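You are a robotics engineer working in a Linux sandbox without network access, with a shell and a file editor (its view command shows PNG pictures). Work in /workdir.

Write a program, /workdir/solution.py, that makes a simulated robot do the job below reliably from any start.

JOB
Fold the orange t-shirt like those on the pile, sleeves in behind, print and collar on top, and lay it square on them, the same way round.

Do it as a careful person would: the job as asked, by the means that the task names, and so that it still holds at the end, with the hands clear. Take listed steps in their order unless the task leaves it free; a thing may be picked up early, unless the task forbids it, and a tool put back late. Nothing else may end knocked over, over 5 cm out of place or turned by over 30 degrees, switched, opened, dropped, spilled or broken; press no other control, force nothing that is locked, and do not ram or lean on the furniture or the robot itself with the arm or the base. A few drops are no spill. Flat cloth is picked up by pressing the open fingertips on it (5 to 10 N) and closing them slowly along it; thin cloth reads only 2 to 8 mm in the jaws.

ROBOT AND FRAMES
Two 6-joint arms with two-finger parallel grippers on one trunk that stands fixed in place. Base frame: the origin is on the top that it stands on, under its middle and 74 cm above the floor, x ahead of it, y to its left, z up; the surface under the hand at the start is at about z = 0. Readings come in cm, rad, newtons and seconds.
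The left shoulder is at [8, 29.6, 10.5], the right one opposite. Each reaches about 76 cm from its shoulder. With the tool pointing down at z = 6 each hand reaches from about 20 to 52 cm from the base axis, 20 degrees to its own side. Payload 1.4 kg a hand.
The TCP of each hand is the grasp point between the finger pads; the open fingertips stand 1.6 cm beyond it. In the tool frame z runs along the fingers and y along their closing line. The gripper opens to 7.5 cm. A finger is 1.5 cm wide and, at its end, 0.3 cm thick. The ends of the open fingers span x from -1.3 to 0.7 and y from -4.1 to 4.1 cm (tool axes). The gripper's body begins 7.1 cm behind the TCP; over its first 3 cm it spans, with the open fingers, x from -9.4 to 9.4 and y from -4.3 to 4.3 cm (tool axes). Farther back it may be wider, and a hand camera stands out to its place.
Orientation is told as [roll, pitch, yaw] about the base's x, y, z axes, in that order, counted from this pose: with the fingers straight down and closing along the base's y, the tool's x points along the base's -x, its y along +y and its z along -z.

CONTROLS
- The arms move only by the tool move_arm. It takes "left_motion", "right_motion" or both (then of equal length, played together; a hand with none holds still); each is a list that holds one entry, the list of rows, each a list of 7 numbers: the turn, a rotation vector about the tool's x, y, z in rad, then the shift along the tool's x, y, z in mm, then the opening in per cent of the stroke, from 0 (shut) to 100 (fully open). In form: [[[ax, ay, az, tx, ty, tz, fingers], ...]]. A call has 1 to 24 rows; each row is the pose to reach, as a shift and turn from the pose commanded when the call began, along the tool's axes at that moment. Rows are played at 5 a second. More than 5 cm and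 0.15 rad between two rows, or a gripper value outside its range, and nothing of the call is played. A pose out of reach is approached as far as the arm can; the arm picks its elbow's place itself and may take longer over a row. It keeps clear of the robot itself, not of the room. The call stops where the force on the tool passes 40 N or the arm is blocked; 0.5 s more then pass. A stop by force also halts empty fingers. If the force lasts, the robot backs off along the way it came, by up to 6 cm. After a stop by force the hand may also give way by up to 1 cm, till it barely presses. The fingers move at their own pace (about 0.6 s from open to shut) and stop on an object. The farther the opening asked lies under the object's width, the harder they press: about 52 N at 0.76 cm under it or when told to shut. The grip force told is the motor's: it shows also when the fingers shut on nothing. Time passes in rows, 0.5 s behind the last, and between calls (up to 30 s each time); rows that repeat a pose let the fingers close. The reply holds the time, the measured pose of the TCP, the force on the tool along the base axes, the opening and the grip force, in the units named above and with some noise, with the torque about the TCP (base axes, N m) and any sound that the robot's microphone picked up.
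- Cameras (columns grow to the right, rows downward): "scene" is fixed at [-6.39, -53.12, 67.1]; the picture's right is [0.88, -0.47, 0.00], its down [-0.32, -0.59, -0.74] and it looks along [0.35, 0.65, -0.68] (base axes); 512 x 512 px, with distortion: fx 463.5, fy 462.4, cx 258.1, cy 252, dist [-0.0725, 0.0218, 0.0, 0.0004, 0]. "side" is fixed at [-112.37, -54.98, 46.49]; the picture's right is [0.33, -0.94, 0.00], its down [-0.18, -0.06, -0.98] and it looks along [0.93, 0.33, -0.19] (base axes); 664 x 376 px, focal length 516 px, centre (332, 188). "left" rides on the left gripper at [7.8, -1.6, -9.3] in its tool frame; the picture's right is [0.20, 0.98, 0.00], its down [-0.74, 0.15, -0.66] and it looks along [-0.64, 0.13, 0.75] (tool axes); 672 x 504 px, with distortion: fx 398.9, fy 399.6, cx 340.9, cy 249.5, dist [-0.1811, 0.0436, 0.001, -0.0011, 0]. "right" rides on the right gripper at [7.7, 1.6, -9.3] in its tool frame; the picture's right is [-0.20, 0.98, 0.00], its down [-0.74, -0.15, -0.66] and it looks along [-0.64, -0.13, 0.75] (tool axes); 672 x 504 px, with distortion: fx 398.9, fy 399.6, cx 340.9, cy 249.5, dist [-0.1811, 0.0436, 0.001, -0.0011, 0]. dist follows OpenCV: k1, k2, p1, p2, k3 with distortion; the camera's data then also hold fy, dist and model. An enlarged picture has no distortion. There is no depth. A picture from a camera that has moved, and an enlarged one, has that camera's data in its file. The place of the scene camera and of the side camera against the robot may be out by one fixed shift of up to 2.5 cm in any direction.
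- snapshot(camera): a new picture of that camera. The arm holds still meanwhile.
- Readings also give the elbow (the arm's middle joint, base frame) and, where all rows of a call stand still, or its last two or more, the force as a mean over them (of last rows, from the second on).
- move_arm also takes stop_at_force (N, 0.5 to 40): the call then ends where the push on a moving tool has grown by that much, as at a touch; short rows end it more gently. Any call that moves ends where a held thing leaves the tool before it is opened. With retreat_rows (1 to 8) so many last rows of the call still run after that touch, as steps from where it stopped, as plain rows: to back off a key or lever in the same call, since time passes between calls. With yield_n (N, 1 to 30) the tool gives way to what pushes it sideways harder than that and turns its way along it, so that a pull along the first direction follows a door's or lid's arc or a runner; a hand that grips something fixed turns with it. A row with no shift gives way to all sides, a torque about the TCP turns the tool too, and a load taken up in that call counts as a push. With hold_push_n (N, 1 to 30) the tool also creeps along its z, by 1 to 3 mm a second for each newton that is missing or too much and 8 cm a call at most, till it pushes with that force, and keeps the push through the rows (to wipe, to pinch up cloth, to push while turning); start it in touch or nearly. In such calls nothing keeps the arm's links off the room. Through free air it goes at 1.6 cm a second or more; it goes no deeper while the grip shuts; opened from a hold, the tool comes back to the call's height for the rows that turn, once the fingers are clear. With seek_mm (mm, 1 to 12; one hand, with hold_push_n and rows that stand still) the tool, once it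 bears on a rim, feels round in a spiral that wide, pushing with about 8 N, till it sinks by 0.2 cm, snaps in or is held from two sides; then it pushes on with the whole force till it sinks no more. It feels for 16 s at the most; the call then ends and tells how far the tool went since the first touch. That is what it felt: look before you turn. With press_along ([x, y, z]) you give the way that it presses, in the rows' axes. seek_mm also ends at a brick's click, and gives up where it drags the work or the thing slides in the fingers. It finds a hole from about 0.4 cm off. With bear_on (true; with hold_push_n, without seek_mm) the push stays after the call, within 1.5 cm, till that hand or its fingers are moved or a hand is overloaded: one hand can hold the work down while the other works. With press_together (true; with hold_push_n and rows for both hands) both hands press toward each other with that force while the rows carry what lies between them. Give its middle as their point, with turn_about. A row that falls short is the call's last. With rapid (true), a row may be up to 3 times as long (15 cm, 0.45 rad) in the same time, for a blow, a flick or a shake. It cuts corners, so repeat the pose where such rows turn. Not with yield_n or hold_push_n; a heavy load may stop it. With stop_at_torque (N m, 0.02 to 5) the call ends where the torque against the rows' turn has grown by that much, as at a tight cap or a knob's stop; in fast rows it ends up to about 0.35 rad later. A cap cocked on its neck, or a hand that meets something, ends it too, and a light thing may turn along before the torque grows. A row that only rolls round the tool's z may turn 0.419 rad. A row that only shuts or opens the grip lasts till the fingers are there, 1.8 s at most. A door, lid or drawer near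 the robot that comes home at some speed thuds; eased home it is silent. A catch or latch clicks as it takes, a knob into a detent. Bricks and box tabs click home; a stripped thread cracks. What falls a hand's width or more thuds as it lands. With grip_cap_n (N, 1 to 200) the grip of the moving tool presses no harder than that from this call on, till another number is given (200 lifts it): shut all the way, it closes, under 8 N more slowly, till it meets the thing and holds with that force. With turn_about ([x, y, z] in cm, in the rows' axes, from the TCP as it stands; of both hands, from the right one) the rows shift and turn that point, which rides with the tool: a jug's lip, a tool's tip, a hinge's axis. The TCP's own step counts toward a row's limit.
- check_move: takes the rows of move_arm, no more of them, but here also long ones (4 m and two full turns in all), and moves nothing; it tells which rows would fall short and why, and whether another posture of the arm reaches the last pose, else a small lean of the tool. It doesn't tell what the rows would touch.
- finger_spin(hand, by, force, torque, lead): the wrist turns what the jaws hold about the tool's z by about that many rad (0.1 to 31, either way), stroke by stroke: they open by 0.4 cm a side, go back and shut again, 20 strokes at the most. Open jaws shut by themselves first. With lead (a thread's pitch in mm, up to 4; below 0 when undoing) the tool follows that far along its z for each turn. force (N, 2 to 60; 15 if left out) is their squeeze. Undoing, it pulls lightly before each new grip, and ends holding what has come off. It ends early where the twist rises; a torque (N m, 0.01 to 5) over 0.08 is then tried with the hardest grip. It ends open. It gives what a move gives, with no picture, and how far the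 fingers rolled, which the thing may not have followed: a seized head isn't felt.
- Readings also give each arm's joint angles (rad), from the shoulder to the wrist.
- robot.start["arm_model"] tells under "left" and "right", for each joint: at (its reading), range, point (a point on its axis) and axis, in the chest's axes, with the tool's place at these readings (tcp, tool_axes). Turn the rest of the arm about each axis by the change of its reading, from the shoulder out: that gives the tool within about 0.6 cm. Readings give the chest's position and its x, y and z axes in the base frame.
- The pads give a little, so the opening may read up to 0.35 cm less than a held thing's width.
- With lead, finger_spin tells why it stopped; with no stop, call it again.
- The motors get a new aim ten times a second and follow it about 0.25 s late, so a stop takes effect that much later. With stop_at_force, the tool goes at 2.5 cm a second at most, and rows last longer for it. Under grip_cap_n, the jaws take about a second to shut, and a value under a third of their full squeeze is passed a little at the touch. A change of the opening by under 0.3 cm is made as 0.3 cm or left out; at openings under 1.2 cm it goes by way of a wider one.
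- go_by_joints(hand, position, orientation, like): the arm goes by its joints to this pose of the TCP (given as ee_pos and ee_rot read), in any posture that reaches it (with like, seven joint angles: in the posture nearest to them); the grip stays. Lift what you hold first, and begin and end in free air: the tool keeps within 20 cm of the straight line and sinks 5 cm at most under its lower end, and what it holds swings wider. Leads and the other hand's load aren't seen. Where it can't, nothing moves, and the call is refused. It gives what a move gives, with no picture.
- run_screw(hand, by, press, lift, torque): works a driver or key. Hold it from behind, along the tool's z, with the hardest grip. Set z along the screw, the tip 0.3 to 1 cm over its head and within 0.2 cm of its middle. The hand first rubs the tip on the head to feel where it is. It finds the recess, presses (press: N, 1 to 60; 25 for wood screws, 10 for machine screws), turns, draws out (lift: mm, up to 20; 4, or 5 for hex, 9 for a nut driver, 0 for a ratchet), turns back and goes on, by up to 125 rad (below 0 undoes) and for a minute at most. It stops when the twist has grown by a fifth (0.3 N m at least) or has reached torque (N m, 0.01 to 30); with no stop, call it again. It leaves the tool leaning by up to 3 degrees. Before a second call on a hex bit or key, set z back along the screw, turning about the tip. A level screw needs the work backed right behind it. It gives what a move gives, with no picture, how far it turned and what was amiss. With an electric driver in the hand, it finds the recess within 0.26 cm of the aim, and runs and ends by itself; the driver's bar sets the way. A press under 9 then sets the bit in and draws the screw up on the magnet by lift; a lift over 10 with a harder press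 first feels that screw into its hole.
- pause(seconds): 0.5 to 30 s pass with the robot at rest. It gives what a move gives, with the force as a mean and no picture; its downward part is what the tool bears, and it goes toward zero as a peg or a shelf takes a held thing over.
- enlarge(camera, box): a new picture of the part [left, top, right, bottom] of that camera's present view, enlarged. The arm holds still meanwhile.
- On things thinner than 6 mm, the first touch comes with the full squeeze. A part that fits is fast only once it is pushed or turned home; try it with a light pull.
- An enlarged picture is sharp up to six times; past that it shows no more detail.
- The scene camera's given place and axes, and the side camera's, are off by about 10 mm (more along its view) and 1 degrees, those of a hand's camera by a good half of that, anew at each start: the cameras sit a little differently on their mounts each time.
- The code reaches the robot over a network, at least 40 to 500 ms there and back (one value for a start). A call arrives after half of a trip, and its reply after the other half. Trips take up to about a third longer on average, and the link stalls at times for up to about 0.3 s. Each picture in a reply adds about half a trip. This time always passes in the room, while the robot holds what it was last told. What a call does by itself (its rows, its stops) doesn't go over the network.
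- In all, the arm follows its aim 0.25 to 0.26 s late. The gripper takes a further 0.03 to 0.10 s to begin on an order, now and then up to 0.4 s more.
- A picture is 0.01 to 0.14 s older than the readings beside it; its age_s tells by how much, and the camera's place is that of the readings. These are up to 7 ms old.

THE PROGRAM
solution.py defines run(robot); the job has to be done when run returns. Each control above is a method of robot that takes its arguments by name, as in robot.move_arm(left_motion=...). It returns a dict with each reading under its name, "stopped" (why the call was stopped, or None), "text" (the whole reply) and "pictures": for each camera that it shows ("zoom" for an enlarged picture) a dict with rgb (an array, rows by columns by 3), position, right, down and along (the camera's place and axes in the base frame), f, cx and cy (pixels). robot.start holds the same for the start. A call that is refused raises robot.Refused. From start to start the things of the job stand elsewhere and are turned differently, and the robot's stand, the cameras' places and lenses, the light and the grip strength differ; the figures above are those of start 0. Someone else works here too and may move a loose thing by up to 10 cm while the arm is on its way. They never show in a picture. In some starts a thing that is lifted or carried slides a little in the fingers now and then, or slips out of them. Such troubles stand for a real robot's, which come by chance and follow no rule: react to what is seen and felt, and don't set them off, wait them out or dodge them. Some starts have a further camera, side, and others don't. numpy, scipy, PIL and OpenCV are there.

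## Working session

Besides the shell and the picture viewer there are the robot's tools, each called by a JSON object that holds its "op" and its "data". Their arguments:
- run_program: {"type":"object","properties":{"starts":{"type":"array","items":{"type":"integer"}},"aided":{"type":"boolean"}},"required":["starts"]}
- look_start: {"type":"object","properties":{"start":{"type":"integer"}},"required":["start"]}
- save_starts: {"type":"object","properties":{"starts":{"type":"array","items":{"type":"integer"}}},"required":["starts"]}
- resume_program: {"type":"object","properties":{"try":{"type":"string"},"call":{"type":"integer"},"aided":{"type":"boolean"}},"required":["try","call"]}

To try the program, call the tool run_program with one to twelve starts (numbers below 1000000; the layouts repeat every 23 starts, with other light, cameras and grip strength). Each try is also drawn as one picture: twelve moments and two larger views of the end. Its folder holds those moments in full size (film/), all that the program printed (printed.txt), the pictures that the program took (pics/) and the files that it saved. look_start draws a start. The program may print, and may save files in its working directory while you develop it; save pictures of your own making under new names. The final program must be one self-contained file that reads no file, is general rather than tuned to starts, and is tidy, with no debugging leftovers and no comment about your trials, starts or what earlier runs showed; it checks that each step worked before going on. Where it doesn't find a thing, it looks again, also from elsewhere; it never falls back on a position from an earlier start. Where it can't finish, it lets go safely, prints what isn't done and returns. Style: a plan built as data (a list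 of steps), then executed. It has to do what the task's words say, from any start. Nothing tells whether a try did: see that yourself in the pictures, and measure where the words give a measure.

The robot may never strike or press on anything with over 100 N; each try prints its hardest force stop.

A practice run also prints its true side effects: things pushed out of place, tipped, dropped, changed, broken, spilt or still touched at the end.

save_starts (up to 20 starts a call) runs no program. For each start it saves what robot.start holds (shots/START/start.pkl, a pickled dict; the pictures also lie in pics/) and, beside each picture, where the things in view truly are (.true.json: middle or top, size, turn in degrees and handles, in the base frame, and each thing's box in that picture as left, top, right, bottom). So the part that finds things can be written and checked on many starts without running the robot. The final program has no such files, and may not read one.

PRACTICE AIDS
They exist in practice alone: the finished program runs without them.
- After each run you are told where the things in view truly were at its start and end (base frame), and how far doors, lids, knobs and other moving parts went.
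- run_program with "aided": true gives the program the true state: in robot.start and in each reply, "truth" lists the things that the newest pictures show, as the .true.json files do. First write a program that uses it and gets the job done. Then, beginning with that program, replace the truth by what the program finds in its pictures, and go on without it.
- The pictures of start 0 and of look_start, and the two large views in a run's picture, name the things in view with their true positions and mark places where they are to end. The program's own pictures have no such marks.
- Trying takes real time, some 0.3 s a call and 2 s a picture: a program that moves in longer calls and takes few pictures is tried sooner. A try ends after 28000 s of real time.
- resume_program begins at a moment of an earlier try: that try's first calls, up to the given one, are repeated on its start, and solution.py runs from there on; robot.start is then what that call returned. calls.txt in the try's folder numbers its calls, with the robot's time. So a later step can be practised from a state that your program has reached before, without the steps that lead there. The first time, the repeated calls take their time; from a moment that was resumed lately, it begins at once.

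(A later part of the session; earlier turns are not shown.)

```bash
cd /workdir; cat src/p5_eyes.py src/p6_shape.py
```

```text
def cloth_map(views, grid, height):
    """How surely each cell is cloth (0 to 1), and which cells any of the views shows."""
    cloth, seen = np.zeros((2,) + grid.points.shape[:2])
    for view in views:
        weight = view.steepness(grid) * (view.from_above(shrunk(view.clear, 2), grid, height) > 0.99)
        cloth += weight * view.from_above(view.cloth, grid, height)
        seen += weight
    return cloth / np.maximum(seen, 1e-9), seen > 0.03


class Pile:
    """The folded shirts: their middle, the bearing of their collars, their size and height."""

    def __init__(self, centre, collar, size, top):
        self.centre, self.collar, self.size, self.top = centre, collar, size, top
        self.axes = heading(np.array([collar - np.pi / 2, collar]))

    def distance(self, points):
        beyond = np.abs((points - self.centre) @ self.axes.T) - self.size / 2
        return np.linalg.norm(np.maximum(beyond, 0), axis=-1) + np.minimum(beyond.max(-1), 0)


def find_pile(views, grid, top=4.0):
    """The rectangle of cloth that bears the round print, with the lettering at its folded end."""
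    cloth, seen = cloth_map(views, grid, top - 1.0)
    solid = ndimage.binary_fill_holes(shrunk(grown(cloth > 0.5, 1.5 / grid.cell), 1.5 / grid.cell))
    for core in blobs(shrunk(solid, 6 / grid.cell), 20 / grid.cell ** 2):
        mask = solid & grown(core, 8 / grid.cell)
        points = grid.points[mask]
        axes = heading(np.radians(np.arange(0, 180, 0.5)))
        low, high = np.percentile(points @ axes.T, [2, 98], axis=0)
        first = ((high - low)[:180] * (high - low)[180:]).argmin()
        sides = [first, first + 180]
        centre, size = (low + high)[sides] / 2 @ axes[sides], (high - low)[sides] / 0.96
        prints = blobs(shrunk(mask, 0.8 / grid.cell) & seen & (cloth < 0.5), 0.5 / grid.cell ** 2)
        if (mask.sum() * grid.cell ** 2 < 0.88 * size.prod() or len(prints) < 2
                or prints[0].sum() * grid.cell ** 2 < 25 or seen[grown(mask, 1 / grid.cell) & ~mask].mean() < 0.85):
            continue
        turns = bearing(axes[first]) + np.arange(4) * np.pi / 2
        quarter = (heading(turns) @ (grid.points[np.any(prints[1:], 0)].mean(0) - centre)).argmin()
        return Pile(centre, wrap(turns[quarter]), size if quarter % 2 else size[::-1],
                    print_height(views, grid.points[prints[0]].mean(0), top))
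    return None


def print_height(views, middle, guess):
    """The height at which the views agree best on the print around a point."""
    grid, heights, scores = Grid(middle, 6, 0.3), guess + np.arange(-3, 6, 0.2), []
    views = [view for view in views if view.from_above(view.clear, grid, guess).mean() > 0.97]
    if len(views) < 2 or np.ptp([unit(view.place - at_height(middle, guess)) for view in views], axis=0).max() < 0.25:
        return guess
    for height in heights:
        scores.append(np.var([view.from_above(view.cloth, grid, height) for view in views], axis=0).mean())
    return heights[np.argmin(scores)]


class Outline:
    """The loose shirt as seen from above."""

    def __init__(self, views, grid, pile):
        self.views, self.grid = views, grid
        cloth, seen = cloth_map(views, grid, 0.4)
        if pile:
            cloth *= pile.distance(grid.points) > 1.5
        nearest = ndimage.distance_transform_edt(~seen, return_indices=True)
        cloth = (cloth[tuple(nearest[1])] > 0.5) & (nearest[0] * grid.cell < 6)
        parts = blobs(ndimage.binary_fill_holes(grown(shrunk(cloth, 1), 1)), 150 / grid.cell ** 2)
        if not parts:
            raise Failure("the shirt is not to be seen")
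        self.mask = parts[0]
        self.print = self.mask & seen & ~cloth
        self.area, self.centre = self.mask.sum() * grid.cell ** 2, grid.points[self.mask].mean(0)
        self.depth = grid.cell * (ndimage.distance_transform_edt(self.mask)
                                  - ndimage.distance_transform_edt(~self.mask))
        self.outward = -unit(np.stack(np.gradient(ndimage.gaussian_filter(self.depth, 0.6 / grid.cell)), -1) + 1e-9)
        rim = max(cv2.findContours(self.mask.astype(np.uint8), cv2.RETR_EXTERNAL, cv2.CHAIN_APPROX_NONE)[0], key=len)
        self.rim = grid.points[rim[:, 0, 1], rim[:, 0, 0]]
        self.unseen = self.rim[~shrunk(seen, 2)[rim[:, 0, 1], rim[:, 0, 0]]]

    def nearest(self, point):
        return self.rim[np.linalg.norm(self.rim - point, axis=1).argmin()]

    def tip(self, near, way):
        """The point of the rim near a place that stands out farthest in a direction."""
        return self.rim[((self.rim - near) @ unit(way) - 0.06 * ((self.rim - near) ** 2).sum(1)).argmax()]

    def inward(self, point, radius=5.0):
        """The way from a point of the rim into the cloth."""
        points = self.grid.points[self.mask]
        distance = np.linalg.norm(points - point, axis=1)
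        return unit(points[distance < distance.min() + radius].mean(0) - point)


def ring(centre, radius):
    around = heading(np.arange(12) * np.pi / 6)
    return centre + radius * np.concatenate([around, 0.5 * around[::2]])


class Eyes:
    """Points the hands' cameras and takes pictures."""

    def __init__(self, robot, arms):
        self.robot, self.arms = robot, arms
        self.mount, self.stations = {}, {}
        self.mount_error = dict.fromkeys(HANDS, np.zeros(6))
        for hand in HANDS:
            view = View(robot.start["pictures"][hand], hand, None)
            position, axes = arms.read_pose(hand)
            self.mount[hand] = axes.T @ (view.place - position), axes.T @ view.frame
            joints = arms.random.uniform([-2.45, -0.7, 0.6, 0.0, -1.2, -1.95], [2.45, 1.0, 2.4, 1.44, 1.2, 1.95], (90000, 6))
            place, frame = self.camera_at(hand, joints)
            good = (SIDE[hand] * joints[:, 0] > -1.45) & (frame[:, 2, 2] < -0.6) & (pose_of(hand, joints)[0][:, 2] > 15)
            self.stations[hand] = joints[good], place[good], frame[good]

    def camera_at(self, hand, joints):
        position, axes = pose_of(hand, joints)
        error = self.mount_error[hand]
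        return (position + axes @ (self.mount[hand][0] + error[:3]),
                axes @ Rotation.from_rotvec(error[3:]).as_matrix() @ self.mount[hand][1])

    def take(self, cameras):
        """Views from cameras, once the arms have come to rest."""
        self.arms.reading = self.robot.pause(seconds=0.6)
        return [self.view_from(camera) for camera in cameras]

    def view_from(self, camera):
        joints = {hand: self.arms.measured_joints(hand) for hand in HANDS}
        view = View(self.robot.snapshot(camera=camera)["pictures"][camera], camera, joints)
        if camera in HANDS:
            axes = view.frame @ self.mount[camera][1].T
            joints[camera] = (joints_for(camera, view.place - axes @ self.mount[camera][0], axes)[0]
                              + self.arms.misread[camera])
            view.place, view.frame = self.camera_at(camera, joints[camera])
        own = {hand: len(HAND_BALLS) if hand == camera else 0 for hand in HANDS}
        view.sort_pixels(np.concatenate([balls_of(hand, joints[hand])[own[hand]:] for hand in HANDS] + [TRUNK_BALLS[:, :3]]),
                         np.concatenate([RADII[own[hand]:] + 1.0 for hand in HANDS] + [TRUNK_BALLS[:, 3]]))
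        return view

    def correct(self, errors, views):
        """Allow for the errors that were found, from now on and in views taken before."""
        for hand, error in errors.items():
            self.arms.misread[hand] = self.arms.misread[hand] + error[:6]
            self.arms.joints[hand] = self.arms.joints[hand] + error[:6]
            self.mount_error[hand] = self.mount_error[hand] + error[6:]
            for view in views:
                view.joints[hand] = view.joints[hand] + error[:6]
                if view.camera == hand:
                    view.place, view.frame = self.camera_at(hand, view.joints[hand])

    def viewpoints(self, hand, points, distance, weights=None, other=None):
        """Joint angles from which a camera sees points steeply and past the robot, the best first.

        With them come their costs and the points that are hidden from each."""
        joints, place, frame = self.stations[hand]
        points = at_height(points, 0.0)
        weights = np.ones(len(points)) if weights is None else weights
        toward = np.average(points, 0, weights) - place
        ray = unit(toward)
        cost = (4.0 * (1 + ray[:, 2]) + 2.0 * (np.linalg.norm(toward, axis=1) / distance - 1) ** 2
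                + 0.05 * np.linalg.norm((joints - self.arms.joints[hand]) * TRAVEL_WEIGHTS, axis=1)
                + 9.0 * ((ray * frame[:, :, 2]).sum(1) < 0.85))
        best = np.argsort(cost)[:1200]
        joints, place, frame, cost = joints[best], place[best], frame[best], cost[best]
        seen = (points - place[:, None]) @ frame
        seen = seen[..., :2] / np.maximum(seen[..., 2:], 1e-3)
        balls = balls_of(hand, joints)
        hidden = (inside(gripper_outline(hand), seen) | (np.abs(seen) > [0.88, 0.62]).any(-1)
                  | shaded(place, points, balls[:, -8:], RADII[-8:])
                  | shaded(place, points, TRUNK_BALLS[:, :3], TRUNK_BALLS[:, 3] - 1.5))
        if other is not None:
            others = balls_of(OTHER[hand], other)
            hidden |= shaded(place, points, others, RADII)
            cost += (np.maximum(5.0 - gap(balls, RADII, others, RADII), 0)
                     + 3.0 * shaded(self.camera_at(OTHER[hand], other)[0], points, balls, RADII).mean(1))
        cost += 3.0 * np.average(hidden, 1, weights) + self.arms.room.crowding(balls, 10.0, 2.5)
        order = np.argsort(cost)
        return joints[order], cost[order], hidden[order]

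    def visit(self, hand, joints, points):
        """Take a picture from joint angles, with the other arm out of the way."""
        self.arms.make_way(OTHER[hand], np.concatenate([balls_of(hand, joints), at_height(points, 15.0)]),
                           np.concatenate([RADII + 3.0, np.zeros(len(points))]))
        self.arms.travel({hand: joints}, {hand: STROKE})
        return self.take([hand])[0]

    def look_at(self, hand, points, distance=42.0):
        return self.visit(hand, self.viewpoints(hand, points, distance)[0][0], points)

    def look_around(self, hand, points, count, distance=38.0):
        """Pictures of the same points from postures that differ as much as they can."""
        joints, cost, _ = self.viewpoints(hand, points, distance)
        chosen = [joints[0]]
        while len(chosen) < count:
            apart = np.linalg.norm((joints[:, None] - chosen) * [1, 1.5, 1.5, 1, 1.5, 0.8], axis=-1).min(1)
            chosen.append(joints[(cost - np.minimum(apart, 2.0)).argmin()])
        views = []
        while chosen:
            chosen.sort(key=lambda posture: -np.linalg.norm(posture - self.arms.joints[hand]))
            views.append(self.visit(hand, chosen.pop(), points))
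        return views

    def overlook(self, points):
        """Pictures from both hands that show points between them."""
        plans = []
        for hand in HANDS:
            joints, cost, hidden = self.viewpoints(hand, points, 50.0)
            apart = np.linalg.norm(balls_of(hand, joints)[..., :2] - ARM_BASE[OTHER[hand]], axis=-1).min(1)
            first = (cost - 0.03 * apart).argmin()
            second, more, _ = self.viewpoints(OTHER[hand], points, 50.0, 0.15 + hidden[first], joints[first])
            plans.append((cost[first] + more[0], {hand: joints[first], OTHER[hand]: second[0]}))
        self.arms.travel(min(plans, key=lambda plan: plan[0])[1], dict.fromkeys(HANDS, STROKE))
        return self.take(HANDS)

    def outline(self, expected):
        """Look at the shirt, expected around some points, till all its rim has been seen."""
        views = []
        for _ in range(3):
            views += self.overlook(expected)
            shirt = Outline(views, Grid((28, 0), 58, 0.25), self.arms.room.pile)
            if len(shirt.unseen) < 12:
                break
            expected = shirt.unseen[::len(shirt.unseen) // 10]
            expected = np.concatenate([expected + step for step in 3.0 * heading(np.arange(3) * 2.1)])
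        return shirt


def shaded(place, points, balls, radii):
    """Which points lie behind balls, seen from a place; either may come as many at once."""
    rays, toward = unit(points - place[..., None, :]), balls - place[..., None, :]
    reach = np.sqrt(np.maximum((toward ** 2).sum(-1) - (radii + 1.5) ** 2, 1.0))
    return (rays @ np.swapaxes(toward, -1, -2) > reach[..., None, :]).any(-1)


def survey(arms, eyes):
    """Find the wall, the table's edges, the errors of the readings, the pile and the shirt."""
    room, grid = arms.room, Grid((15, -5), 75, 0.5)

    def measure_room(margin):
        walls, room.edges = find_table(views)
        room.walls = [(normal, offset - margin) for normal, offset in walls]

    def cloth_patches():
        cloth = cloth_map(views, grid, 3.0)[0] > 0.5
        return [grid.points[part] for part in blobs(cloth & (room.clearance(grid.points) > 0), 40 / grid.cell ** 2)]

    def nearest_hand(point):
        return min(HANDS, key=lambda hand: np.linalg.norm(point - ARM_BASE[hand]))

    views = eyes.take(("scene",) + HANDS)
    for roll in (-0.6, 0.6):
        arms.play({hand: [np.array([arms.joints[hand][0], -0.35, 1.6, 1.4, 0.0, roll])] for hand in HANDS})
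        views += eyes.take(HANDS)
    measure_room(4.0)
    views += eyes.overlook(ring(np.array([20.0, 0.0]), 26.0))
    measure_room(4.0)
    patches = cloth_patches()
    if not patches:
        raise Failure("there is no shirt on the table")
    middle = min((patch.mean(0) for patch in patches), key=lambda point: np.linalg.norm(point - [15, 0]))
    for distance in (38.0, 44.0, 33.0):
        sample = [view for hand in HANDS for view in eyes.look_around(hand, ring(middle, 12.0), 7, distance)]
        errors, misfit = find_errors(sample)
        if misfit < 4.0:
            break
    else:
        raise Failure("the cameras' pictures do not agree")
    views = views[1:] + sample
    eyes.correct(errors, views)
    spots = [middle + [20, 0]] + [base + 30 * way for base in ARM_BASE.values() for way in heading(np.arange(8) * np.pi / 4)]
    while not room.pile:
        measure_room(0.0)
        cloth, seen = cloth_map(views, grid, 3.0)
        wanted = (room.clearance(grid.points) > 3) * (~seen + 3.0 * (cloth > 0.5) * (np.linalg.norm(grid.points - middle, axis=-1) > 18))
        spots.sort(key=lambda spot: wanted[np.linalg.norm(grid.points - spot, axis=-1) < 18].sum())
        if not spots:
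            raise Failure("there is no pile of folded shirts")
        spot = spots.pop()
        near = np.linalg.norm(grid.points - spot, axis=-1) < 25
        spot = np.average(grid.points[near], 0, wanted[near] + 1e-6)
        views += eyes.look_around(nearest_hand(spot), ring(spot, 18.0), 2, 46.0)
        room.pile = find_pile(views, grid)
    measure_room(0.0)
    return middle, views


# ---------------------------------------------------------------- the shirt's shape
# Points of the shirt are given as (out from its middle line, up from its hem).

HEM_CORNER, ARMPIT, CUFF_END, SLEEVE_END, NECK = np.array(
    [[16.5, 0.0], [16.5, 28.3], [20.6, 27.2], [26.6, 36.0], [5.5, 47.0]])
HALF_PATTERN = np.array([[0.0, 0.0], HEM_CORNER, ARMPIT, CUFF_END, SLEEVE_END, [15.5, 42.6], NECK, [0.0, 46.2]])


def along_edges(corners):
    """Points a cm apart along an open polygon, and its outward normals there."""
    points, normals = [], []
    for start, end in zip(corners, corners[1:]):
        count = round(np.linalg.norm(end - start))
        points += [start + (end - start) * (step + 0.5) / count for step in range(count)]
        normals += [unit(end - start)[::-1] * [1, -1]] * count
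    return np.array(points), np.array(normals)


PATTERN, PATTERN_NORMALS = (np.concatenate([half, half[::-1] * [-1, 1]]) for half in along_edges(HALF_PATTERN))


class Placement:
    """Where the shirt's own axes lie on the table; `sense` tells on which side "out" is."""

    def __init__(self, origin, collar, sense):
        self.origin, self.collar, self.sense = np.asarray(origin, float), collar, sense
        self.axes = np.stack([heading(collar - sense * np.pi / 2), heading(collar)], -2)

    def on_table(self, points):
        points = np.asarray(points, float)
        return (self.origin[..., None, :] if points.ndim > 1 else self.origin) + points @ self.axes

    def on_shirt(self, points):
        return (points[..., :2] - self.origin) @ self.axes.T


def agreement(shirt, placement, chosen, tolerance):
    """How well the chosen points of the pattern lie on the shirt's rim: 0 to 1 for each."""
    grid = shirt.grid
    cells = np.clip(np.rint((placement.on_table(PATTERN[chosen]) - grid.corner) / grid.cell), 0, len(shirt.depth) - 1)
    cells = tuple(np.moveaxis(cells.astype(int), -1, 0))
    facing = (shirt.outward[cells] * (PATTERN_NORMALS[chosen] @ placement.axes)).sum(-1)
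    return np.exp(-0.5 * (shirt.depth[cells] / tolerance) ** 2) * np.maximum(facing, 0) ** 3


def fit_pattern(shirt, weights, tolerance=1.3):
    """The placements in which the weighted part of the pattern fits the rim, as (score, placement)."""
    chosen = weights > 0
    pivot, random = np.average(PATTERN, 0, weights), np.random.default_rng(0)

    def placed(poses):
        turned = Placement(np.zeros(2), poses[..., 2], poses[..., 3]).on_table(pivot)
        return Placement(poses[..., :2] - turned, poses[..., 2], poses[..., 3])

    def score(poses, tolerance):
        return agreement(shirt, placed(poses), chosen, tolerance) @ weights[chosen] / weights.sum()

    rim = shirt.rim[::int(1.3 / shirt.grid.cell)]
    poses = np.concatenate([np.c_[rim + Placement((0, 0), collar, sense).on_table(pivot - anchor),
                                  np.tile([collar, sense], (len(rim), 1))]
                            for anchor in (HEM_CORNER, ARMPIT) for sense in (1, -1)
                            for collar in np.radians(np.arange(-180, 180, 6))])
    poses, fits = poses[np.argsort(-score(poses, 2.0))[:400]], []
    while len(poses) and len(fits) < 6:
        best = poses[0]
        poses = poses[(np.linalg.norm(poses[:, :2] - best[:2], axis=1) + 20 * np.abs(wrap(poses[:, 2] - best[2])) > 8)
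                      | (poses[:, 3] != best[3])]
        for spread in np.geomspace(1.2, 0.08, 9):
            tries = best + spread * random.normal(size=(100, 4)) * [1, 1, 0.06, 0] * (np.arange(100) > 0)[:, None]
            best = tries[score(tries, tolerance).argmax()]
        fits.append((score(best, tolerance), placed(best)))
    return sorted(fits, key=lambda fit: -fit[0])


SIDE_WEIGHTS = (PATTERN[:, 0] > 8.0) * np.where(PATTERN[:, 0] > 16.6, 1.5, 1.0)
```

```bash
cd /workdir; cat src/p7_grip.py src/p8_moves.py
```

```text
# ---------------------------------------------------------------- handling cloth

def stop(place, height, turn=0.0, lean=(0.0, 0.0), give=0.3, speed=15.0):
    """A point on the fingertips' path.

    The tool has turned about the vertical by `turn` and its fingers lean by the level vector `lean`.
    The hands may stray by about `give` cm together, and they get there at `speed` cm/s."""
    return np.array([*place[:2], height, turn, *lean, give, speed])


def upright(axes):
    """The tool's axes with the fingers swung straight down."""
    swing = unit(np.cross(axes[:, 2], -UP) + 1e-9) * np.arccos(np.clip(-axes[2, 2], -1, 1))
    return Rotation.from_rotvec(swing).as_matrix() @ axes


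class Route:
    """Joint angles that take one or both hands along paths of stops, clear of the room and each other."""

    def __init__(self, room, paths, starts, axes):
        self.room, self.hands = room, list(paths)
        stops = np.stack([[stop(tip[:2], tip[2])] + list(paths[hand])
                          for hand in paths for tip in tip_of(hand, starts[hand])[:1]], 1)
        steps = np.diff(stops, axis=0)
        counts = np.maximum(np.linalg.norm(steps[..., :3], axis=-1) / 6, np.abs(steps[..., 3]) / 0.3).max(1).astype(int) + 1
        stages = np.array([start + step * (index + 1) / count
                           for start, step, count in zip(stops, steps, counts) for index in range(count)])
        self.aims, self.speeds = stages[..., :3], np.repeat(stops[1:, 0, 7], counts)
        self.give = np.minimum(stages[:, 0, 6:7], [99.0, 99.0, 1.5])
        leans = Rotation.from_rotvec(np.cross(at_height(stages[..., 4:6], 0.0), UP).reshape(-1, 3)).as_matrix()
        self.wishes = leans.reshape(len(stages), -1, 3, 3) @ spin(2, stages[..., 3]) @ [axes[hand] for hand in paths]
        first = np.array([starts[hand] for hand in paths])
        yaws = np.unwrap(bearing(np.concatenate([stops[:1], stages])[..., :2] - [ARM_BASE[hand] for hand in paths]), axis=0)
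        joints = np.tile(first, (len(stages), 1, 1))
        joints[..., 0] += yaws[1:] - yaws[0]
        joints[..., 5] = np.clip(joints[..., 5] + yaws[1:] - yaws[0] - stages[..., 3], -1.9, 1.9)
        joints = self.improve(first, joints)
        self.ways = {hand: joints[:, index] for index, hand in enumerate(paths)}
        position, turn, leeway = self.measure(joints)
        self.cost = (self.misfits(joints) ** 2).sum(-1).mean() / 10
        self.possible = leeway.min() > -0.8 and np.abs(position).max() < 3.5

    def measure(self, joints):
        """For each stage: the misses in position and in turn, both weighted, and the leeways in cm."""
        tips, balls, turn, leeway = [], [], [], []
        for index, hand in enumerate(self.hands):
            own = joints[..., index, :]
            tip, axes = tip_of(hand, own)
            tips.append(tip)
            balls.append(balls_of(hand, own, 1.0))
            turn += [3.0 * (axes - self.wishes[:, index])[..., 1], 2.0 * (axes - self.wishes[:, index])[..., 2]]
            leeway += [self.room.leeway(balls[-1]),
                       50 * (np.minimum(own - JOINT_LOW[hand] - [0, 0, 0.4, 0, 0, 0], JOINT_HIGH[hand] - own) - 0.07)]
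        misses = [tip - self.aims[:, index] for index, tip in enumerate(tips)]
        position = [miss / self.give for miss in misses]
        if len(tips) == 2:
            span = np.linalg.norm(self.aims[:, 0] - self.aims[:, 1], axis=-1)
            position += [(misses[0] - misses[1]) / self.give,
                         (np.linalg.norm(tips[0] - tips[1], axis=-1) - span)[..., None] / 0.2]
            leeway += [gaps(own, RADII, other, RADII) - 2.0 for own, other in (balls, balls[::-1])]
        return [np.concatenate(part, -1) for part in (position, turn, leeway)]

    def misfits(self, joints):
        position, turn, leeway = self.measure(joints)
        return np.concatenate([position, turn, 2.0 * soft_excess(0.7 - leeway, 0.6)], -1)

    def improve(self, first, joints):
        """Damped Gauss-Newton steps on the misfits and on the joints' motion from stage to stage."""
        count, size = len(joints), first.size
        probes = 1e-4 * np.eye(size + 1, size, -1).reshape(-1, 1, *first.shape)
        weights = np.tile(4.0 * TRAVEL_WEIGHTS, len(first))
        motion = np.kron(np.eye(count) - np.eye(count, k=-1), np.diag(weights))
        for damping in np.geomspace(10, 300, 28):
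            misfits = self.misfits(joints + probes)
            slopes = np.swapaxes(misfits[1:] - misfits[0], 0, 1) / 1e-4
            moved = (np.diff(joints, axis=0, prepend=first[None]).reshape(count, size) * weights).ravel()
            matrix = linalg.block_diag(*(slopes @ np.swapaxes(slopes, 1, 2) + damping * np.eye(size)))
            step = np.linalg.solve(matrix + motion.T @ motion, (slopes @ misfits[0][..., None]).ravel() + moved @ motion)
            step = step.reshape(joints.shape)
            joints = joints - step / np.maximum(np.abs(step).max(-1, keepdims=True) * np.sqrt(damping), 1)
        return joints


class Grip:
    """A pinch at the cloth's edge that takes in `bite` cm of it, and the path to take it along."""

    def __init__(self, edge, inward, path, bite=2.8, slack=0.3, opening=4.0, height=0.0, tilt=0.0):
        self.inward, self.path, self.slack, self.opening = unit(inward), path, slack, opening
        self.height, self.tilt = height, tilt
        self.point = edge + (bite - opening / 2) * self.inward

    def postures(self, hand, room, half_turn):
        """Ways to set both fingertips down, as joint angles high, low, down and shut, with their costs."""
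        turns, leans = (values.ravel() for values in np.meshgrid(np.linspace(-1, 1, 5), np.radians(np.arange(-48, 49, 4))))
        yaws = bearing(self.inward) + turns * self.slack + (half_turn - 0.5) * np.pi
        axes = (spin(2, yaws) @ spin(0, (1 - 2 * half_turn) * self.tilt) @ spin(1, leans) @ TOOL_DOWN)[:, None]
        tips = at_height(self.point + np.outer([0, 0, 0.35 * self.opening], self.inward), self.height + np.array([4.0, 0, 0]))
        joints, slack = joints_for(hand, tips - FINGER_BEYOND * axes[..., 2], axes)
        good = slack.min(1) > 0.07
        joints = np.clip([[2.2, -1.2, 0], *np.eye(3)] @ joints[good], JOINT_LOW[hand] + 0.07, JOINT_HIGH[hand] - 0.07)
        crowding = room.crowding(balls_of(hand, joints[:, ::2], self.opening)).max(-1, initial=0)
        path = np.array([stop(self.point, 0.0)] + self.path)
        yaws = np.unwrap(bearing(path[:, :2] - ARM_BASE[hand]))
        rolls = joints[:, 2, 5:] + yaws - yaws[0] - path[:, 3]
        cost = (2.0 * leans[good] ** 2 + 0.4 * turns[good] ** 2 + 1.5 * crowding
                + (0.05 * rolls ** 2 + 2.0 * np.maximum(np.abs(rolls) - 1.6, 0) ** 2).max(1, initial=0))
        best = [index for index in np.argsort(cost) if crowding[index] < 0.8][:60]
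        return joints[best], cost[best]


def pinch_choices(room, grips):
    """For grips given by hand, the best postures for each way round of the tools, as (cost, postures by hand)."""
    for pair in itertools.product(*([grip.postures(hand, room, half) for half in (0, 1)] for hand, grip in grips.items())):
        ways, costs = zip(*pair)
        cost = costs[0]
        if len(grips) == 2:
            first, second = (balls_of(hand, way[:, ::2], grips[hand].opening) for hand, way in zip(grips, ways))
            crowding = arms_crowding(first[:, None], second[None], 4.0).max(-1, initial=0)
            cost = np.where(crowding < 4.0, costs[0][:, None] + costs[1] + 0.15 * crowding, np.inf)
        if np.isfinite(cost).any():
            picks = np.unravel_index(cost.argmin(), cost.shape)
            yield cost.min(), {hand: way[pick] for hand, way, pick in zip(grips, ways, picks)}


class Move:
    """The best way to take one of several sets of grips, each given by hand, along their paths."""

    def __init__(self, room, options, tries=4):
        choices = sorted(((cost, postures, grips) for grips in options for cost, postures in pinch_choices(room, grips)),
                         key=lambda choice: choice[0])
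        self.cost = np.inf
        for cost, postures, grips in choices[:tries]:
            if np.isfinite(self.cost) and cost > choices[0][0] + 0.4:
                break
            route = Route(room, {hand: grip.path for hand, grip in grips.items()},
                          {hand: way[3] + (way[1] - way[2]) / 2 for hand, way in postures.items()},
                          {hand: upright(pose_of(hand, way[3])[1]) for hand, way in postures.items()})
            if route.possible and cost + route.cost < self.cost:
                self.cost, self.grips, self.postures, self.route = cost + route.cost, grips, postures, route
        if not np.isfinite(self.cost):
            raise Failure("the arms do not reach or have no room for the move")


# ---------------------------------------------------------------- the moves of folding
# The side of the shirt that is spread and folded first is the one at positive "out".

BITE = 2.8
LENGTH = NECK[1]
HELD_SIDE = np.array([[15.0, 1.5], [24.5, 35.0]])
TOWS = [(distance, bend * distance) for distance in (0, 6, 11, 16, 21, 26) for bend in (0, -0.016, 0.016)][2:]


def either_way(grips):
    return [dict(zip(hands, grips)) for hands in (HANDS, HANDS[::-1])]


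def mirrored(points):
    return np.array(points, float) * [-1, 1]


def box(width, low, high):
    """Points around a rectangle that lies along the middle line."""
    return np.array([[out, up] for out in (-width / 2, 0, width / 2) for up in np.linspace(low, high, 7)])


def pair_awkwardness(room, first, second, heights=0.0):
    """The awkwardness of two tracks, with each given to the hand that suits it."""
    return np.minimum(room.awkwardness(first, second, heights), room.awkwardness(second, first, heights))


def placements(cost, senses=(1, -1), count=6):
    """Placements that cost little and differ from each other, as (cost, placement), the best first."""
    random = np.random.default_rng(0)

    def placed(poses):
        return Placement(poses[..., :2], poses[..., 2], poses[..., 3])

    poses = np.c_[random.uniform([-5, -45, -np.pi], [65, 45, np.pi], (6000, 3)), random.choice(senses, 6000)]
    for spread in (3.0, 2.0, 1.0):
        poses = np.repeat(poses[np.argsort(cost(placed(poses)))[:150]], 12, 0)
        poses = poses + spread * random.normal(size=poses.shape) * [1, 1, 0.04, 0]
    costs = cost(placed(poses))
    for _ in range(count):
        best = poses[costs.argmin()]
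        yield costs.min(), placed(best)
        costs = costs + 99 * (np.linalg.norm((poses - best) * [1, 1, 25, 9], axis=1) < 3.0)


def arch(start, goal, land, turns=(0.0, 0.0), splay=0.0):
    """The path that folds cloth over, so that the part in the air always hangs straight down."""
    back, top = unit(start - goal), (np.linalg.norm(start - goal) + land) / 2
    turns = np.interp([0.35, 0.65, 1.0], [0, 1], turns)
    return [stop(start - 0.85 * top * back, 0.85 * top, turns[0], splay + 0.1 * back, 0.9, 16),
            stop(start - 1.15 * top * back, 0.85 * top, turns[1], splay + 0.4 * back, 0.5, 12),
            stop(goal, land, turns[2], splay + 0.9 * back, 0.3, 12)]


def side_lay(ends, inwards, goal, width):
    """Hang the shirt by a hem corner and that side's sleeve, lay it flat and fold the held side in."""
    line, out, fold, grips = unit(ends[1] - ends[0]), goal.axes[0], width / 2, []
    turn = wrap(bearing((SLEEVE_END - HEM_CORNER) @ goal.axes) - bearing(line))
    for end, inward, (held, up), sign in zip(ends, inwards, HELD_SIDE, (-1, 1)):
        path = [stop(end + BITE * inward, 10, give=3, speed=18)]
        for foot, slope, shift, lift, pull, lean, give, speed in (
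                (-27, 1.57, 9, 4, 0.8, 0, 4, 25), (-27, 1.57, 0, 1.5, 1.2, -0.3, 1.5, 12), (-22, 1.5, 0, 0, 0.7, -0.3, 0.8, 15),
                (-10, 1.36, 0, 0, 0.7, -0.3, 1.0, 18), (2, 1.05, 0, 0.5, 0.7, -0.4, 0.8, 18), (fold, 1.05, 0, 0.8, 0.5, -0.2, 0.6, 12),
                (fold, 1.57, 0, 0.3, 0.3, 0.2, 0.5, 14), (fold, np.pi, 1.2, 1.2, 0.3, 0.8, 0.3, 12)):
            place = goal.on_table([foot + shift + (held - foot) * np.cos(slope), up + sign * pull])
            path.append(stop(place, lift + (held - foot) * np.sin(slope), turn, lean * out, give, speed))
        grips.append(Grip(end, inward - sign * line, path, 3.0, 0.5))
    return either_way(grips)


def side_fold(shirt, fold, corners):
    """Take the hem corner and the sleeve's end of the side that is still out, and fold it in."""
    choices = []
    for corner, bite, ways in zip(corners, (2.3, BITE), ([[0.4, 0.92], [0.87, 0.5]], [[0.9, -0.45], [0.3, -0.95]])):
        choices.append([])
        for way in ways @ shirt.axes:
            held = corner + bite * way
            goal = shirt.on_table(mirrored(shirt.on_shirt(held)) - [2 * fold + 1.7, 0])
            choices[-1].append(Grip(corner, way, arch(held, goal, 1.2), bite))
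    return [option for grips in itertools.product(*choices) for option in either_way(grips)]


def towed(strip, distance, turn):
    """Where a strip comes to lie when it is towed by its shoulders."""
    return Placement(strip.origin + distance * heading(strip.collar + turn / 2), strip.collar + turn, strip.sense)


def half_fold(strip, length, corners, tow, height):
    """Take a strip's shoulders, tow it by them at a height and lay them on its hem."""
    grips = []
    for corner, sign in zip(corners, (-1, 1)):
        inward = unit(np.array([-sign, -1.0]))
        held, path = strip.on_shirt(corner) + 2.2 * inward, []
        for share in (0.1, 0.55, 1.0):
            moved = towed(strip, share * tow[0], share * tow[1])
            splay = -0.3 * sign * moved.axes[0]
            path.append(stop(moved.on_table(held - [0, height ** 2 / 30]), height, share * tow[1], splay, 0.4, 10))
        path += arch(moved.on_table(held), moved.on_table([held[0] + 0.7 * sign, length - held[1] - 3.2]), 1.8,
                     (tow[1], tow[1] + 1.3 * sign * strip.sense), splay)
        grips.append(Grip(corner, inward @ strip.axes, path[0 if tow[0] else 3:], 2.2, 0.4))
    return either_way(grips)


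def delivery(packet, corners, goal, top):
    """Take both layers of a packet near its open corners, hang it up and lay it down fold first."""
    turn, grips = wrap(goal.collar - packet.collar), {}
    for hand, corner in zip(HANDS, corners):
        inward = unit(np.array([-SIDE[hand], -0.2]))
        (out, hang), splay = packet.on_shirt(corner) + 3.0 * inward, -0.4 * SIDE[hand]
        path = [stop(packet.on_table([out, share * hang]), z, 0, [splay, lean] @ packet.axes, give, 12)
                for share, z, lean, give in ((0.9, 0.4 * hang, 0, 1), (0.6, 0.85 * hang, 0.2, 2), (0.4, hang + 5, 0.3, 4))]
        halfway = Placement((packet.on_table([0, 0.4 * hang]) + goal.origin) / 2, packet.collar + turn / 2, packet.sense)
        path.append(stop(halfway.on_table([out, 0]), top + hang + 4, turn / 2, [splay, 0.3] @ halfway.axes, 6, 16))
        path += [stop(goal.on_table([out, up]), top + z, turn, [splay, lean] @ goal.axes, give, speed)
                 for up, z, lean, give, speed in (
                     (0, hang + 3, 0.3, 2, 16), (2.5, hang - 1, 0.3, 0.6, 7), (0.55 * hang, 0.65 * hang, 0.2, 0.6, 10),
                     (0.85 * hang, 0.35 * hang, 0, 0.6, 10), (hang, 3.0, 0, 0.6, 8), (hang - 0.3, 1.5, 0, 0.6, 8))]
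        grips[hand] = Grip(corner, inward @ packet.axes, path, 3.8, 0.3, 5.2, 0.3, 0.12)
    return [grips]


def folded(strip, length=LENGTH):
    """The axes of the packet that a strip becomes: from the middle of its fold, out to its left."""
    return Placement(strip.on_table([0, length / 2]), strip.collar + np.pi, -1)


def packet_cost(room, packet, width):
    grips = np.array([[width / 2 - 2, LENGTH / 2 - 4.5]])
    return room.awkwardness(packet.on_table(grips), packet.on_table(mirrored(grips)))


def tow_costs(room, strip, width):
    """For each of the tows, how awkward the half fold is, and the next grip."""
    shoulder, costs = np.array([[width / 2 - 1, LENGTH - 4], [width / 2 - 1, 1]]), []
    for distance, turn in TOWS:
        moved = towed(strip, distance, turn)
        tracks = (np.concatenate([strip.on_table(points[:1]), moved.on_table(points)], -2) for points in (shoulder, mirrored(shoulder)))
        costs.append(pair_awkwardness(room, *tracks, [0, 6, 1]) + room.overlap(moved.on_table(box(width, 0, LENGTH / 2)[::2]))
                     + 0.3 * packet_cost(room, folded(moved), width) + 0.08 * distance + 3.0 * abs(turn))
    return np.array(costs)


def half_open(width):
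    """Points on and in the shirt with its first side folded in."""
    return np.concatenate([np.minimum(PATTERN[::4], [width / 2, 99]), box(12, 6, 40)[::2]])


def side_fold_cost(room, shirt, width):
    """How awkward all the rest of the folding is if the shirt is spread at a place."""
    ends = [shirt.on_table(mirrored([corner])) for corner in (HEM_CORNER, SLEEVE_END)]
    return (3.0 * room.overlap(shirt.on_table(half_open(width))) + pair_awkwardness(room, *ends)
            + sum(soft_excess(4 - room.clearance(end[..., 0, :]), 1.0) for end in ends) + tow_costs(room, shirt, width).min(0))


def spread_cost(room, shirt, width, sleeve_hand):
    tracks = {OTHER[sleeve_hand]: shirt.on_table([[-22, 1], [-8, 1], [2, 1], [13, 1]]),
              sleeve_hand: shirt.on_table([[-27, 36], [-5, 36], [8, 36], [18, 36]])}
    return room.awkwardness(**tracks, heights=[44, 28, 15, 5]) + side_fold_cost(room, shirt, width)


def landing(pile, size):
    """The packet's axes on the pile, or as near to it as the arms reach."""
    goal = Placement(pile.centre - size[1] / 2 * pile.axes[1], pile.collar, -1)
    for hand, (up, reach) in itertools.product(HANDS, ((2.0, 76.5), (size[1] - 5, 78.5))):
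        way = goal.on_table([SIDE[hand] * (size[0] / 2 - 3), up]) - ARM_BASE[hand]
        goal.origin -= max(np.linalg.norm(way) - reach, 0) * unit(way)
    return goal
```

```bash
cd /workdir; cat src/dev.py src/e_common.py; cat t16.py rooms.py t12.py
```

```text
# ---- development only
import os, pickle, time, traceback
class Spy:
    def __init__(s, robot):
        s.r = robot; s.start = robot.start; s.Refused = robot.Refused; s.log = []; s.t0 = time.time(); s.f = open("dev.txt", "w", buffering=1); s.tag = ""
        s.truth = None; s.keep("start", {}, robot.start)
    def keep(s, name, k, r):
        r2 = dict(r); r2["pictures"] = {c: {**p, "rgb": None} for c, p in (r.get("pictures") or {}).items()}
        for c, p in (r.get("pictures") or {}).items():
            if name in ("start", "snapshot", "enlarge"): r2["pictures"][c]["png"] = cv2.imencode(".png", np.ascontiguousarray(p["rgb"]), [cv2.IMWRITE_PNG_COMPRESSION, 1])[1]
        if "arms" in vars(s):
            a = s.arms; r2["state"] = {n: dict(getattr(a, n)) for n in ("command", "joints", "lead", "bias", "opening")}
        with open("log.pkl", "ab") as f: pickle.dump((name, k, r2, s.tag), f)
        s.log.append(0)
        for t in r.get("truth") or []:
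            if "neck" in t: s.truth = t
    def say(s, *a): print(*a, file=s.f)
    def __getattr__(s, name):
        def call(**k):
            r = getattr(s.r, name)(**k); s.keep(name, k, r)
            f = lambda v: "(%.1f,%.1f,%.1f)" % tuple(v)
            line = f"#{len(s.log)-1} {s.tag} {name[:4]} real={time.time()-s.t0:.0f}"
            if "t" in r: line += f" t={r['t']:.1f}"
            for h in HANDS:
                if h + "_motion" in k:
                    s.arms.reading = r; m = s.arms.measured(h)[0]; e = m - s.arms.pose(h)[0]
                    line += f" {h[0].upper()}{len(k[h+'_motion'][0])}{f(m)} e{f(e)} F{f(r[h+'_force'])} w{r[h+'_width']}"
            s.say(line, r["stopped"] or "", *[l for l in r["text"].split("\n") if "out of reach" in l or "sound" in l or "heard" in l])
            return r
        return call
    def tr(s):
        t = s.truth
        if t: s.say("   T", " ".join("(%.0f,%.0f,%.0f)" % tuple(v) for v in t["own_corners"] + [t["neck"]]), t["lies_open"], t["top_z"])
import re
START = int(re.findall(r"start(\d+)", os.getcwd())[-1]) if "start" in os.getcwd() else int(os.environ.get("START", 2))

def restore(r, name, call):
    d = "/workdir/runs/" + name + "/"; log = []
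    with open(d + "log.pkl", "rb") as f:
        while True:
            try: log.append(pickle.load(f))
            except EOFError: break
    cal = pickle.load(open(d + "cal.pkl", "rb")); now = r.start
    first = cal[5] if len(cal) > 5 else log[0][2]
    pickle.dump(tuple(cal[:5]) + (first,), open("cal.pkl", "wb"))
    r.start = first; room = Room(); arms = Arms(r, room); eyes = Eyes(r, arms); r.arms = arms; arms.reading = now
    arms.misread, eyes.mount_error, room.walls, room.edges, p = cal[:5]
    room.pile = Pile(p["centre"], p["collar"], p["size"], p["top"])
    at = max(i for i, l in enumerate(log) if abs(l[2].get("t", -9) - now["t"]) < 0.05)
    for l in log[:at + 1]:
        for t in l[2].get("truth") or []:
            if "neck" in t: r.truth = t
    if "state" in log[at][2]:
        for n, v in log[at][2]["state"].items(): setattr(arms, n, v)
    else:
        for name, k, _, _ in log[:at + 1]:
            for h in HANDS:
                if h + "_motion" in k:
                    row = np.array(k[h + "_motion"][0][-1]); p, R = arms.command[h]
                    arms.command[h] = p + R @ row[3:6] / 10, R @ Rotation.from_rotvec(row[:3]).as_matrix(); arms.opening[h] = row[6] * STROKE / 100
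        for h in HANDS: arms.joints[h] = joints_for(h, *arms.command[h])[0] + arms.misread[h] - JOINT_DROOP
    return arms, eyes
def draw(shirt, name, marks=(), lines=(), grid=None, height=0.8):
    g = grid or Grid(shirt.centre, 40, 0.2); acc = 0; ws = 1e-12
    for v in shirt.views:
        w = (v.steepness(g) ** 6 * (v.from_above(v.clear, g, height) > 0.99))[..., None]; acc = acc + w * v.from_above(v.rgb, g, height); ws = ws + w
    im = np.ascontiguousarray((acc / ws)[::-1, ::-1, ::-1].astype(np.uint8)); n = len(im) - 1
    px = lambda p: (n - ((np.asarray(p)[..., :2] - g.corner) / g.cell)[..., ::-1]).round().astype(np.int32)
    for p in px(shirt.rim[::6]): cv2.circle(im, tuple(map(int, p)), 0, (0, 255, 255), -1)
    for l in lines: cv2.polylines(im, [px(l)], True, (255, 255, 0), 1)
    for t, p in marks: cv2.circle(im, tuple(map(int, px(p))), 2, (255, 0, 0), -1); cv2.putText(im, t, tuple(map(int, px(p) + 3)), 0, 0.45, (255, 0, 0), 1)
    cv2.imwrite(name, im)

def snap(arms, *cams):
    for c in cams:
        if c in arms.robot.start["pictures"]: arms.robot.snapshot(camera=c)
def pinch(arms, move, force=4.0):
    grips, ways = move.grips, move.postures
    for h in grips:
        if len(grips) == 1: arms.make_way(OTHER[h], balls_of(h, np.array([*ways[h], arms.joints[h], *move.route.ways[h]])), RADII, 10)
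    arms.travel({h: w[0] for h, w in ways.items()}, {h: g.opening for h, g in grips.items()})
    arms.play({h: [w[1]] for h, w in ways.items()}); arms.trim(grips)
    arms.play({h: [w[2], w[2] + push_offset(h, w[2], -force * UP)] for h, w in ways.items()}, 8.0)
    snap(arms, *grips)
    arms.play({h: [w[3] + push_offset(h, w[3], -(force + 2) * UP)] for h, w in ways.items()}, openings=dict.fromkeys(grips, 0.0), rows=7)
    arms.play({h: [w[3], w[3] + (w[1] - w[2]) / 2] for h, w in ways.items()})
    snap(arms, *grips)
    if min(arms.width(h) for h in grips) < 0.08: raise Failure("empty")
def follow(arms, route, parts=1):
    for I in np.array_split(np.arange(len(route.speeds)), parts):
        arms.play({h: w[I] for h, w in route.ways.items()}, route.speeds[I])
        if parts > 1: snap(arms, "scene")
def release(arms, hands, op=2.5):
    snap(arms, *hands)
    arms.play({}, openings=dict.fromkeys(hands, op), rows=1)
    P = {h: arms.pose(h) for h in hands}
    follow(arms, Route(arms.room, {h: [stop(q, q[2], give=g, speed=12) for q, g in ((p - 4 * R[:, 2], .5), (p - 5 * R[:, 2] + 4 * UP, 2))] for h, (p, R) in P.items()}, arms.joints, {h: R for h, (p, R) in P.items()}))
def rectangle(s, along):
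    pts = s.grid.points[s.mask]; a = bearing(along) + np.radians(np.arange(-20, 20, 0.5))
    lo, hi = np.percentile(pts @ heading(np.r_[a - np.pi / 2, a]).T, [2, 98], axis=0).reshape(2, 2, -1)
    i = (hi - lo).prod(0).argmin(); ax = heading(np.array([a[i] - np.pi / 2, a[i]]))
    return (lo + hi)[:, i] / 2 @ ax, ax, (hi - lo)[:, i] / 0.96
def variant():
    for i in range(99):
        try: os.mkdir("/tmp/var/%d" % i); return i
        except FileExistsError: pass
def run(robot):
    r = Spy(robot)
    try: go(r, *restore(r, BASE, 0))
    except Exception: r.say(traceback.format_exc()); print("failed")
def do(arms, options, parts=1):
    move = Move(arms.room, options); arms.robot.say("   move", round(move.cost, 1)); pinch(arms, move); follow(arms, move.route, parts); release(arms, move.grips)
box = lambda w, t0, t1: np.array([[x, t] for x in (-w, 0, w) for t in np.linspace(t0, t1, 5)])
def looker(r, eyes):
    n = [0]
    def look(pts):
        r.tag = "look%d" % n[0]; s = eyes.outline(pts); r.tr(); r.tag = "work"
        t = r.truth; K = np.array(t["own_corners"] + [t["neck"]])[:, :2]; r.say("   area", s.area)
        draw(s, "top%d.png" % n[0], zip("1234n", K), grid=Grid(s.centre, 28, 0.125)); n[0] += 1
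        return s
    return look
from t12 import *
import time,sys
def cost(room,o):
    try: return Move(room,o).cost
    except Failure: return np.inf
W=21.6
for k in [int(a) for a in sys.argv[1:]] or PILES:
  for hand,sense in itertools.product(HANDS,(1,-1)):
    room=room_of(k); t=time.time()
    c,P=next(placements(lambda p:spread_cost(room,p,W,hand),[sense])); t1=time.time()-t
    if c>45: print('L%-2d'%k,hand[0],sense,round(c)); continue
    far=P.on_table(mirrored([HEM_CORNER,SLEEVE_END])); inw=unit(np.array([[1,1.],[1,-.2]]))@P.axes
    a=cost(room,side_lay(far,inw,P,W)); b=cost(room,side_fold(P,W/2,far))
    tc=tow_costs(room,P,W)
    for i in np.argsort(tc)[:2]:
        h=cost(room,half_fold(P,47,P.on_table([[-W/2,44.3],[W/2,44.3]]),TOWS[i],7))
        if h<99:break
    pk=folded(towed(P,*TOWS[i])); pile=room.pile
    goal=landing(pile,[W,24])
    d=cost(room,delivery(pk,pk.on_table([[W/2,19.5],[-W/2,19.5]]),goal,4.1))
    print('L%-2d %s%2d c%.0f ov%.1f'%(k,hand[0],sense,c,room.overlap(P.on_table(half_open(W)))),P.origin.round(),round(np.degrees(P.collar)),'lay %.1f fold %.1f'%(a,b),'tow',TOWS[i],'%.0f half %.1f'%(tc[i],h),'pk %.0f del %.1f sh%.0f'%(packet_cost(room,pk,W),d,np.linalg.norm(goal.on_table([0,12])-pile.centre)),flush=True)
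import numpy as np
from solution import *
PILES={0:(40,-43,-52),3:(42,-31.5,-37),5:(44,-28.5,-63),6:(51,-37,-17),7:(48,-40,-53),8:(41,-44,-51),9:(50,-45,-28),11:(47,-26,-59),14:(41,-37,-64),16:(42,-42,-31),17:(52,-37,-30),18:(41,-40,-18),20:(49,-43,-65),22:(39,-35,-43),
2:(23,-52,-107),4:(27,-49,-86),10:(29,-28,-109),13:(29,-25,-63),15:(29,-42,-102),19:(26,-37,-84),1:(-22,-21,-135),12:(-18,-21,-115),21:(-25,-21,-155)}
def room_of(k):
    r=Room(); H=lambda a:heading(np.radians(a))
    if k in (2,4,10,13,15,19): r.walls=[(H(0),62)]; r.edges=[(H(90),38),(H(180),7)]
    elif k in (1,12,21): r.walls=[(H(-45),49)]; r.edges=[(H(135),22)]
    else: r.walls=[(H(45),48)]; r.edges=[(H(135),22),(H(-135),22)]
    x,y,a=PILES[k]; r.pile=Pile(np.array([x,y],float),np.radians(a+90),np.array([21.5,23.]),4.1); return r
from rooms import *
import re
np.set_printoptions(precision=1,suppress=True,linewidth=200)
def explain(room,G,verbose=False):
    print({h:[len(g.postures(h,room,k)[1]) for k in (0,1)] for h,g in G.items()})
    for c,P in sorted(pinch_choices(room,G),key=lambda x:x[0]):
        r=Route(room,{h:g.path for h,g in G.items()},{h:w[3] for h,w in P.items()},{h:upright(pose_of(h,w[3])[1]) for h,w in P.items()})
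        J=np.stack([r.ways[h] for h in G],1); po,tu,le=r.measure(J)
        print('%s c%.1f+%.1f le%.1f@%s po%.1f@%s dq%.1f'%('OK' if r.possible else '--',c,r.cost,le.min(),[int(v) for v in np.unravel_index(le.argmin(),le.shape)],abs(po).max(),[int(v) for v in np.unravel_index(abs(po).argmax(),po.shape)],abs(np.diff(J,axis=0)).max()))
        if verbose: print(np.c_[J.reshape(len(J),-1),le.min(1),abs(po).max(1),np.linalg.norm(tu,axis=1)]); verbose=False
if __name__=='__main__':
    src=open('src/e12.py').read(); import textwrap
    c=np.array([34.9,15.03]); ax=heading(np.radians([-183,-93.])); size=np.array([20.4,19.9]); rim=lambda p:p
    exec(textwrap.dedent(src[src.index('    b0 ='):src.index('    move =')])); explain(room_of(2),G)
```

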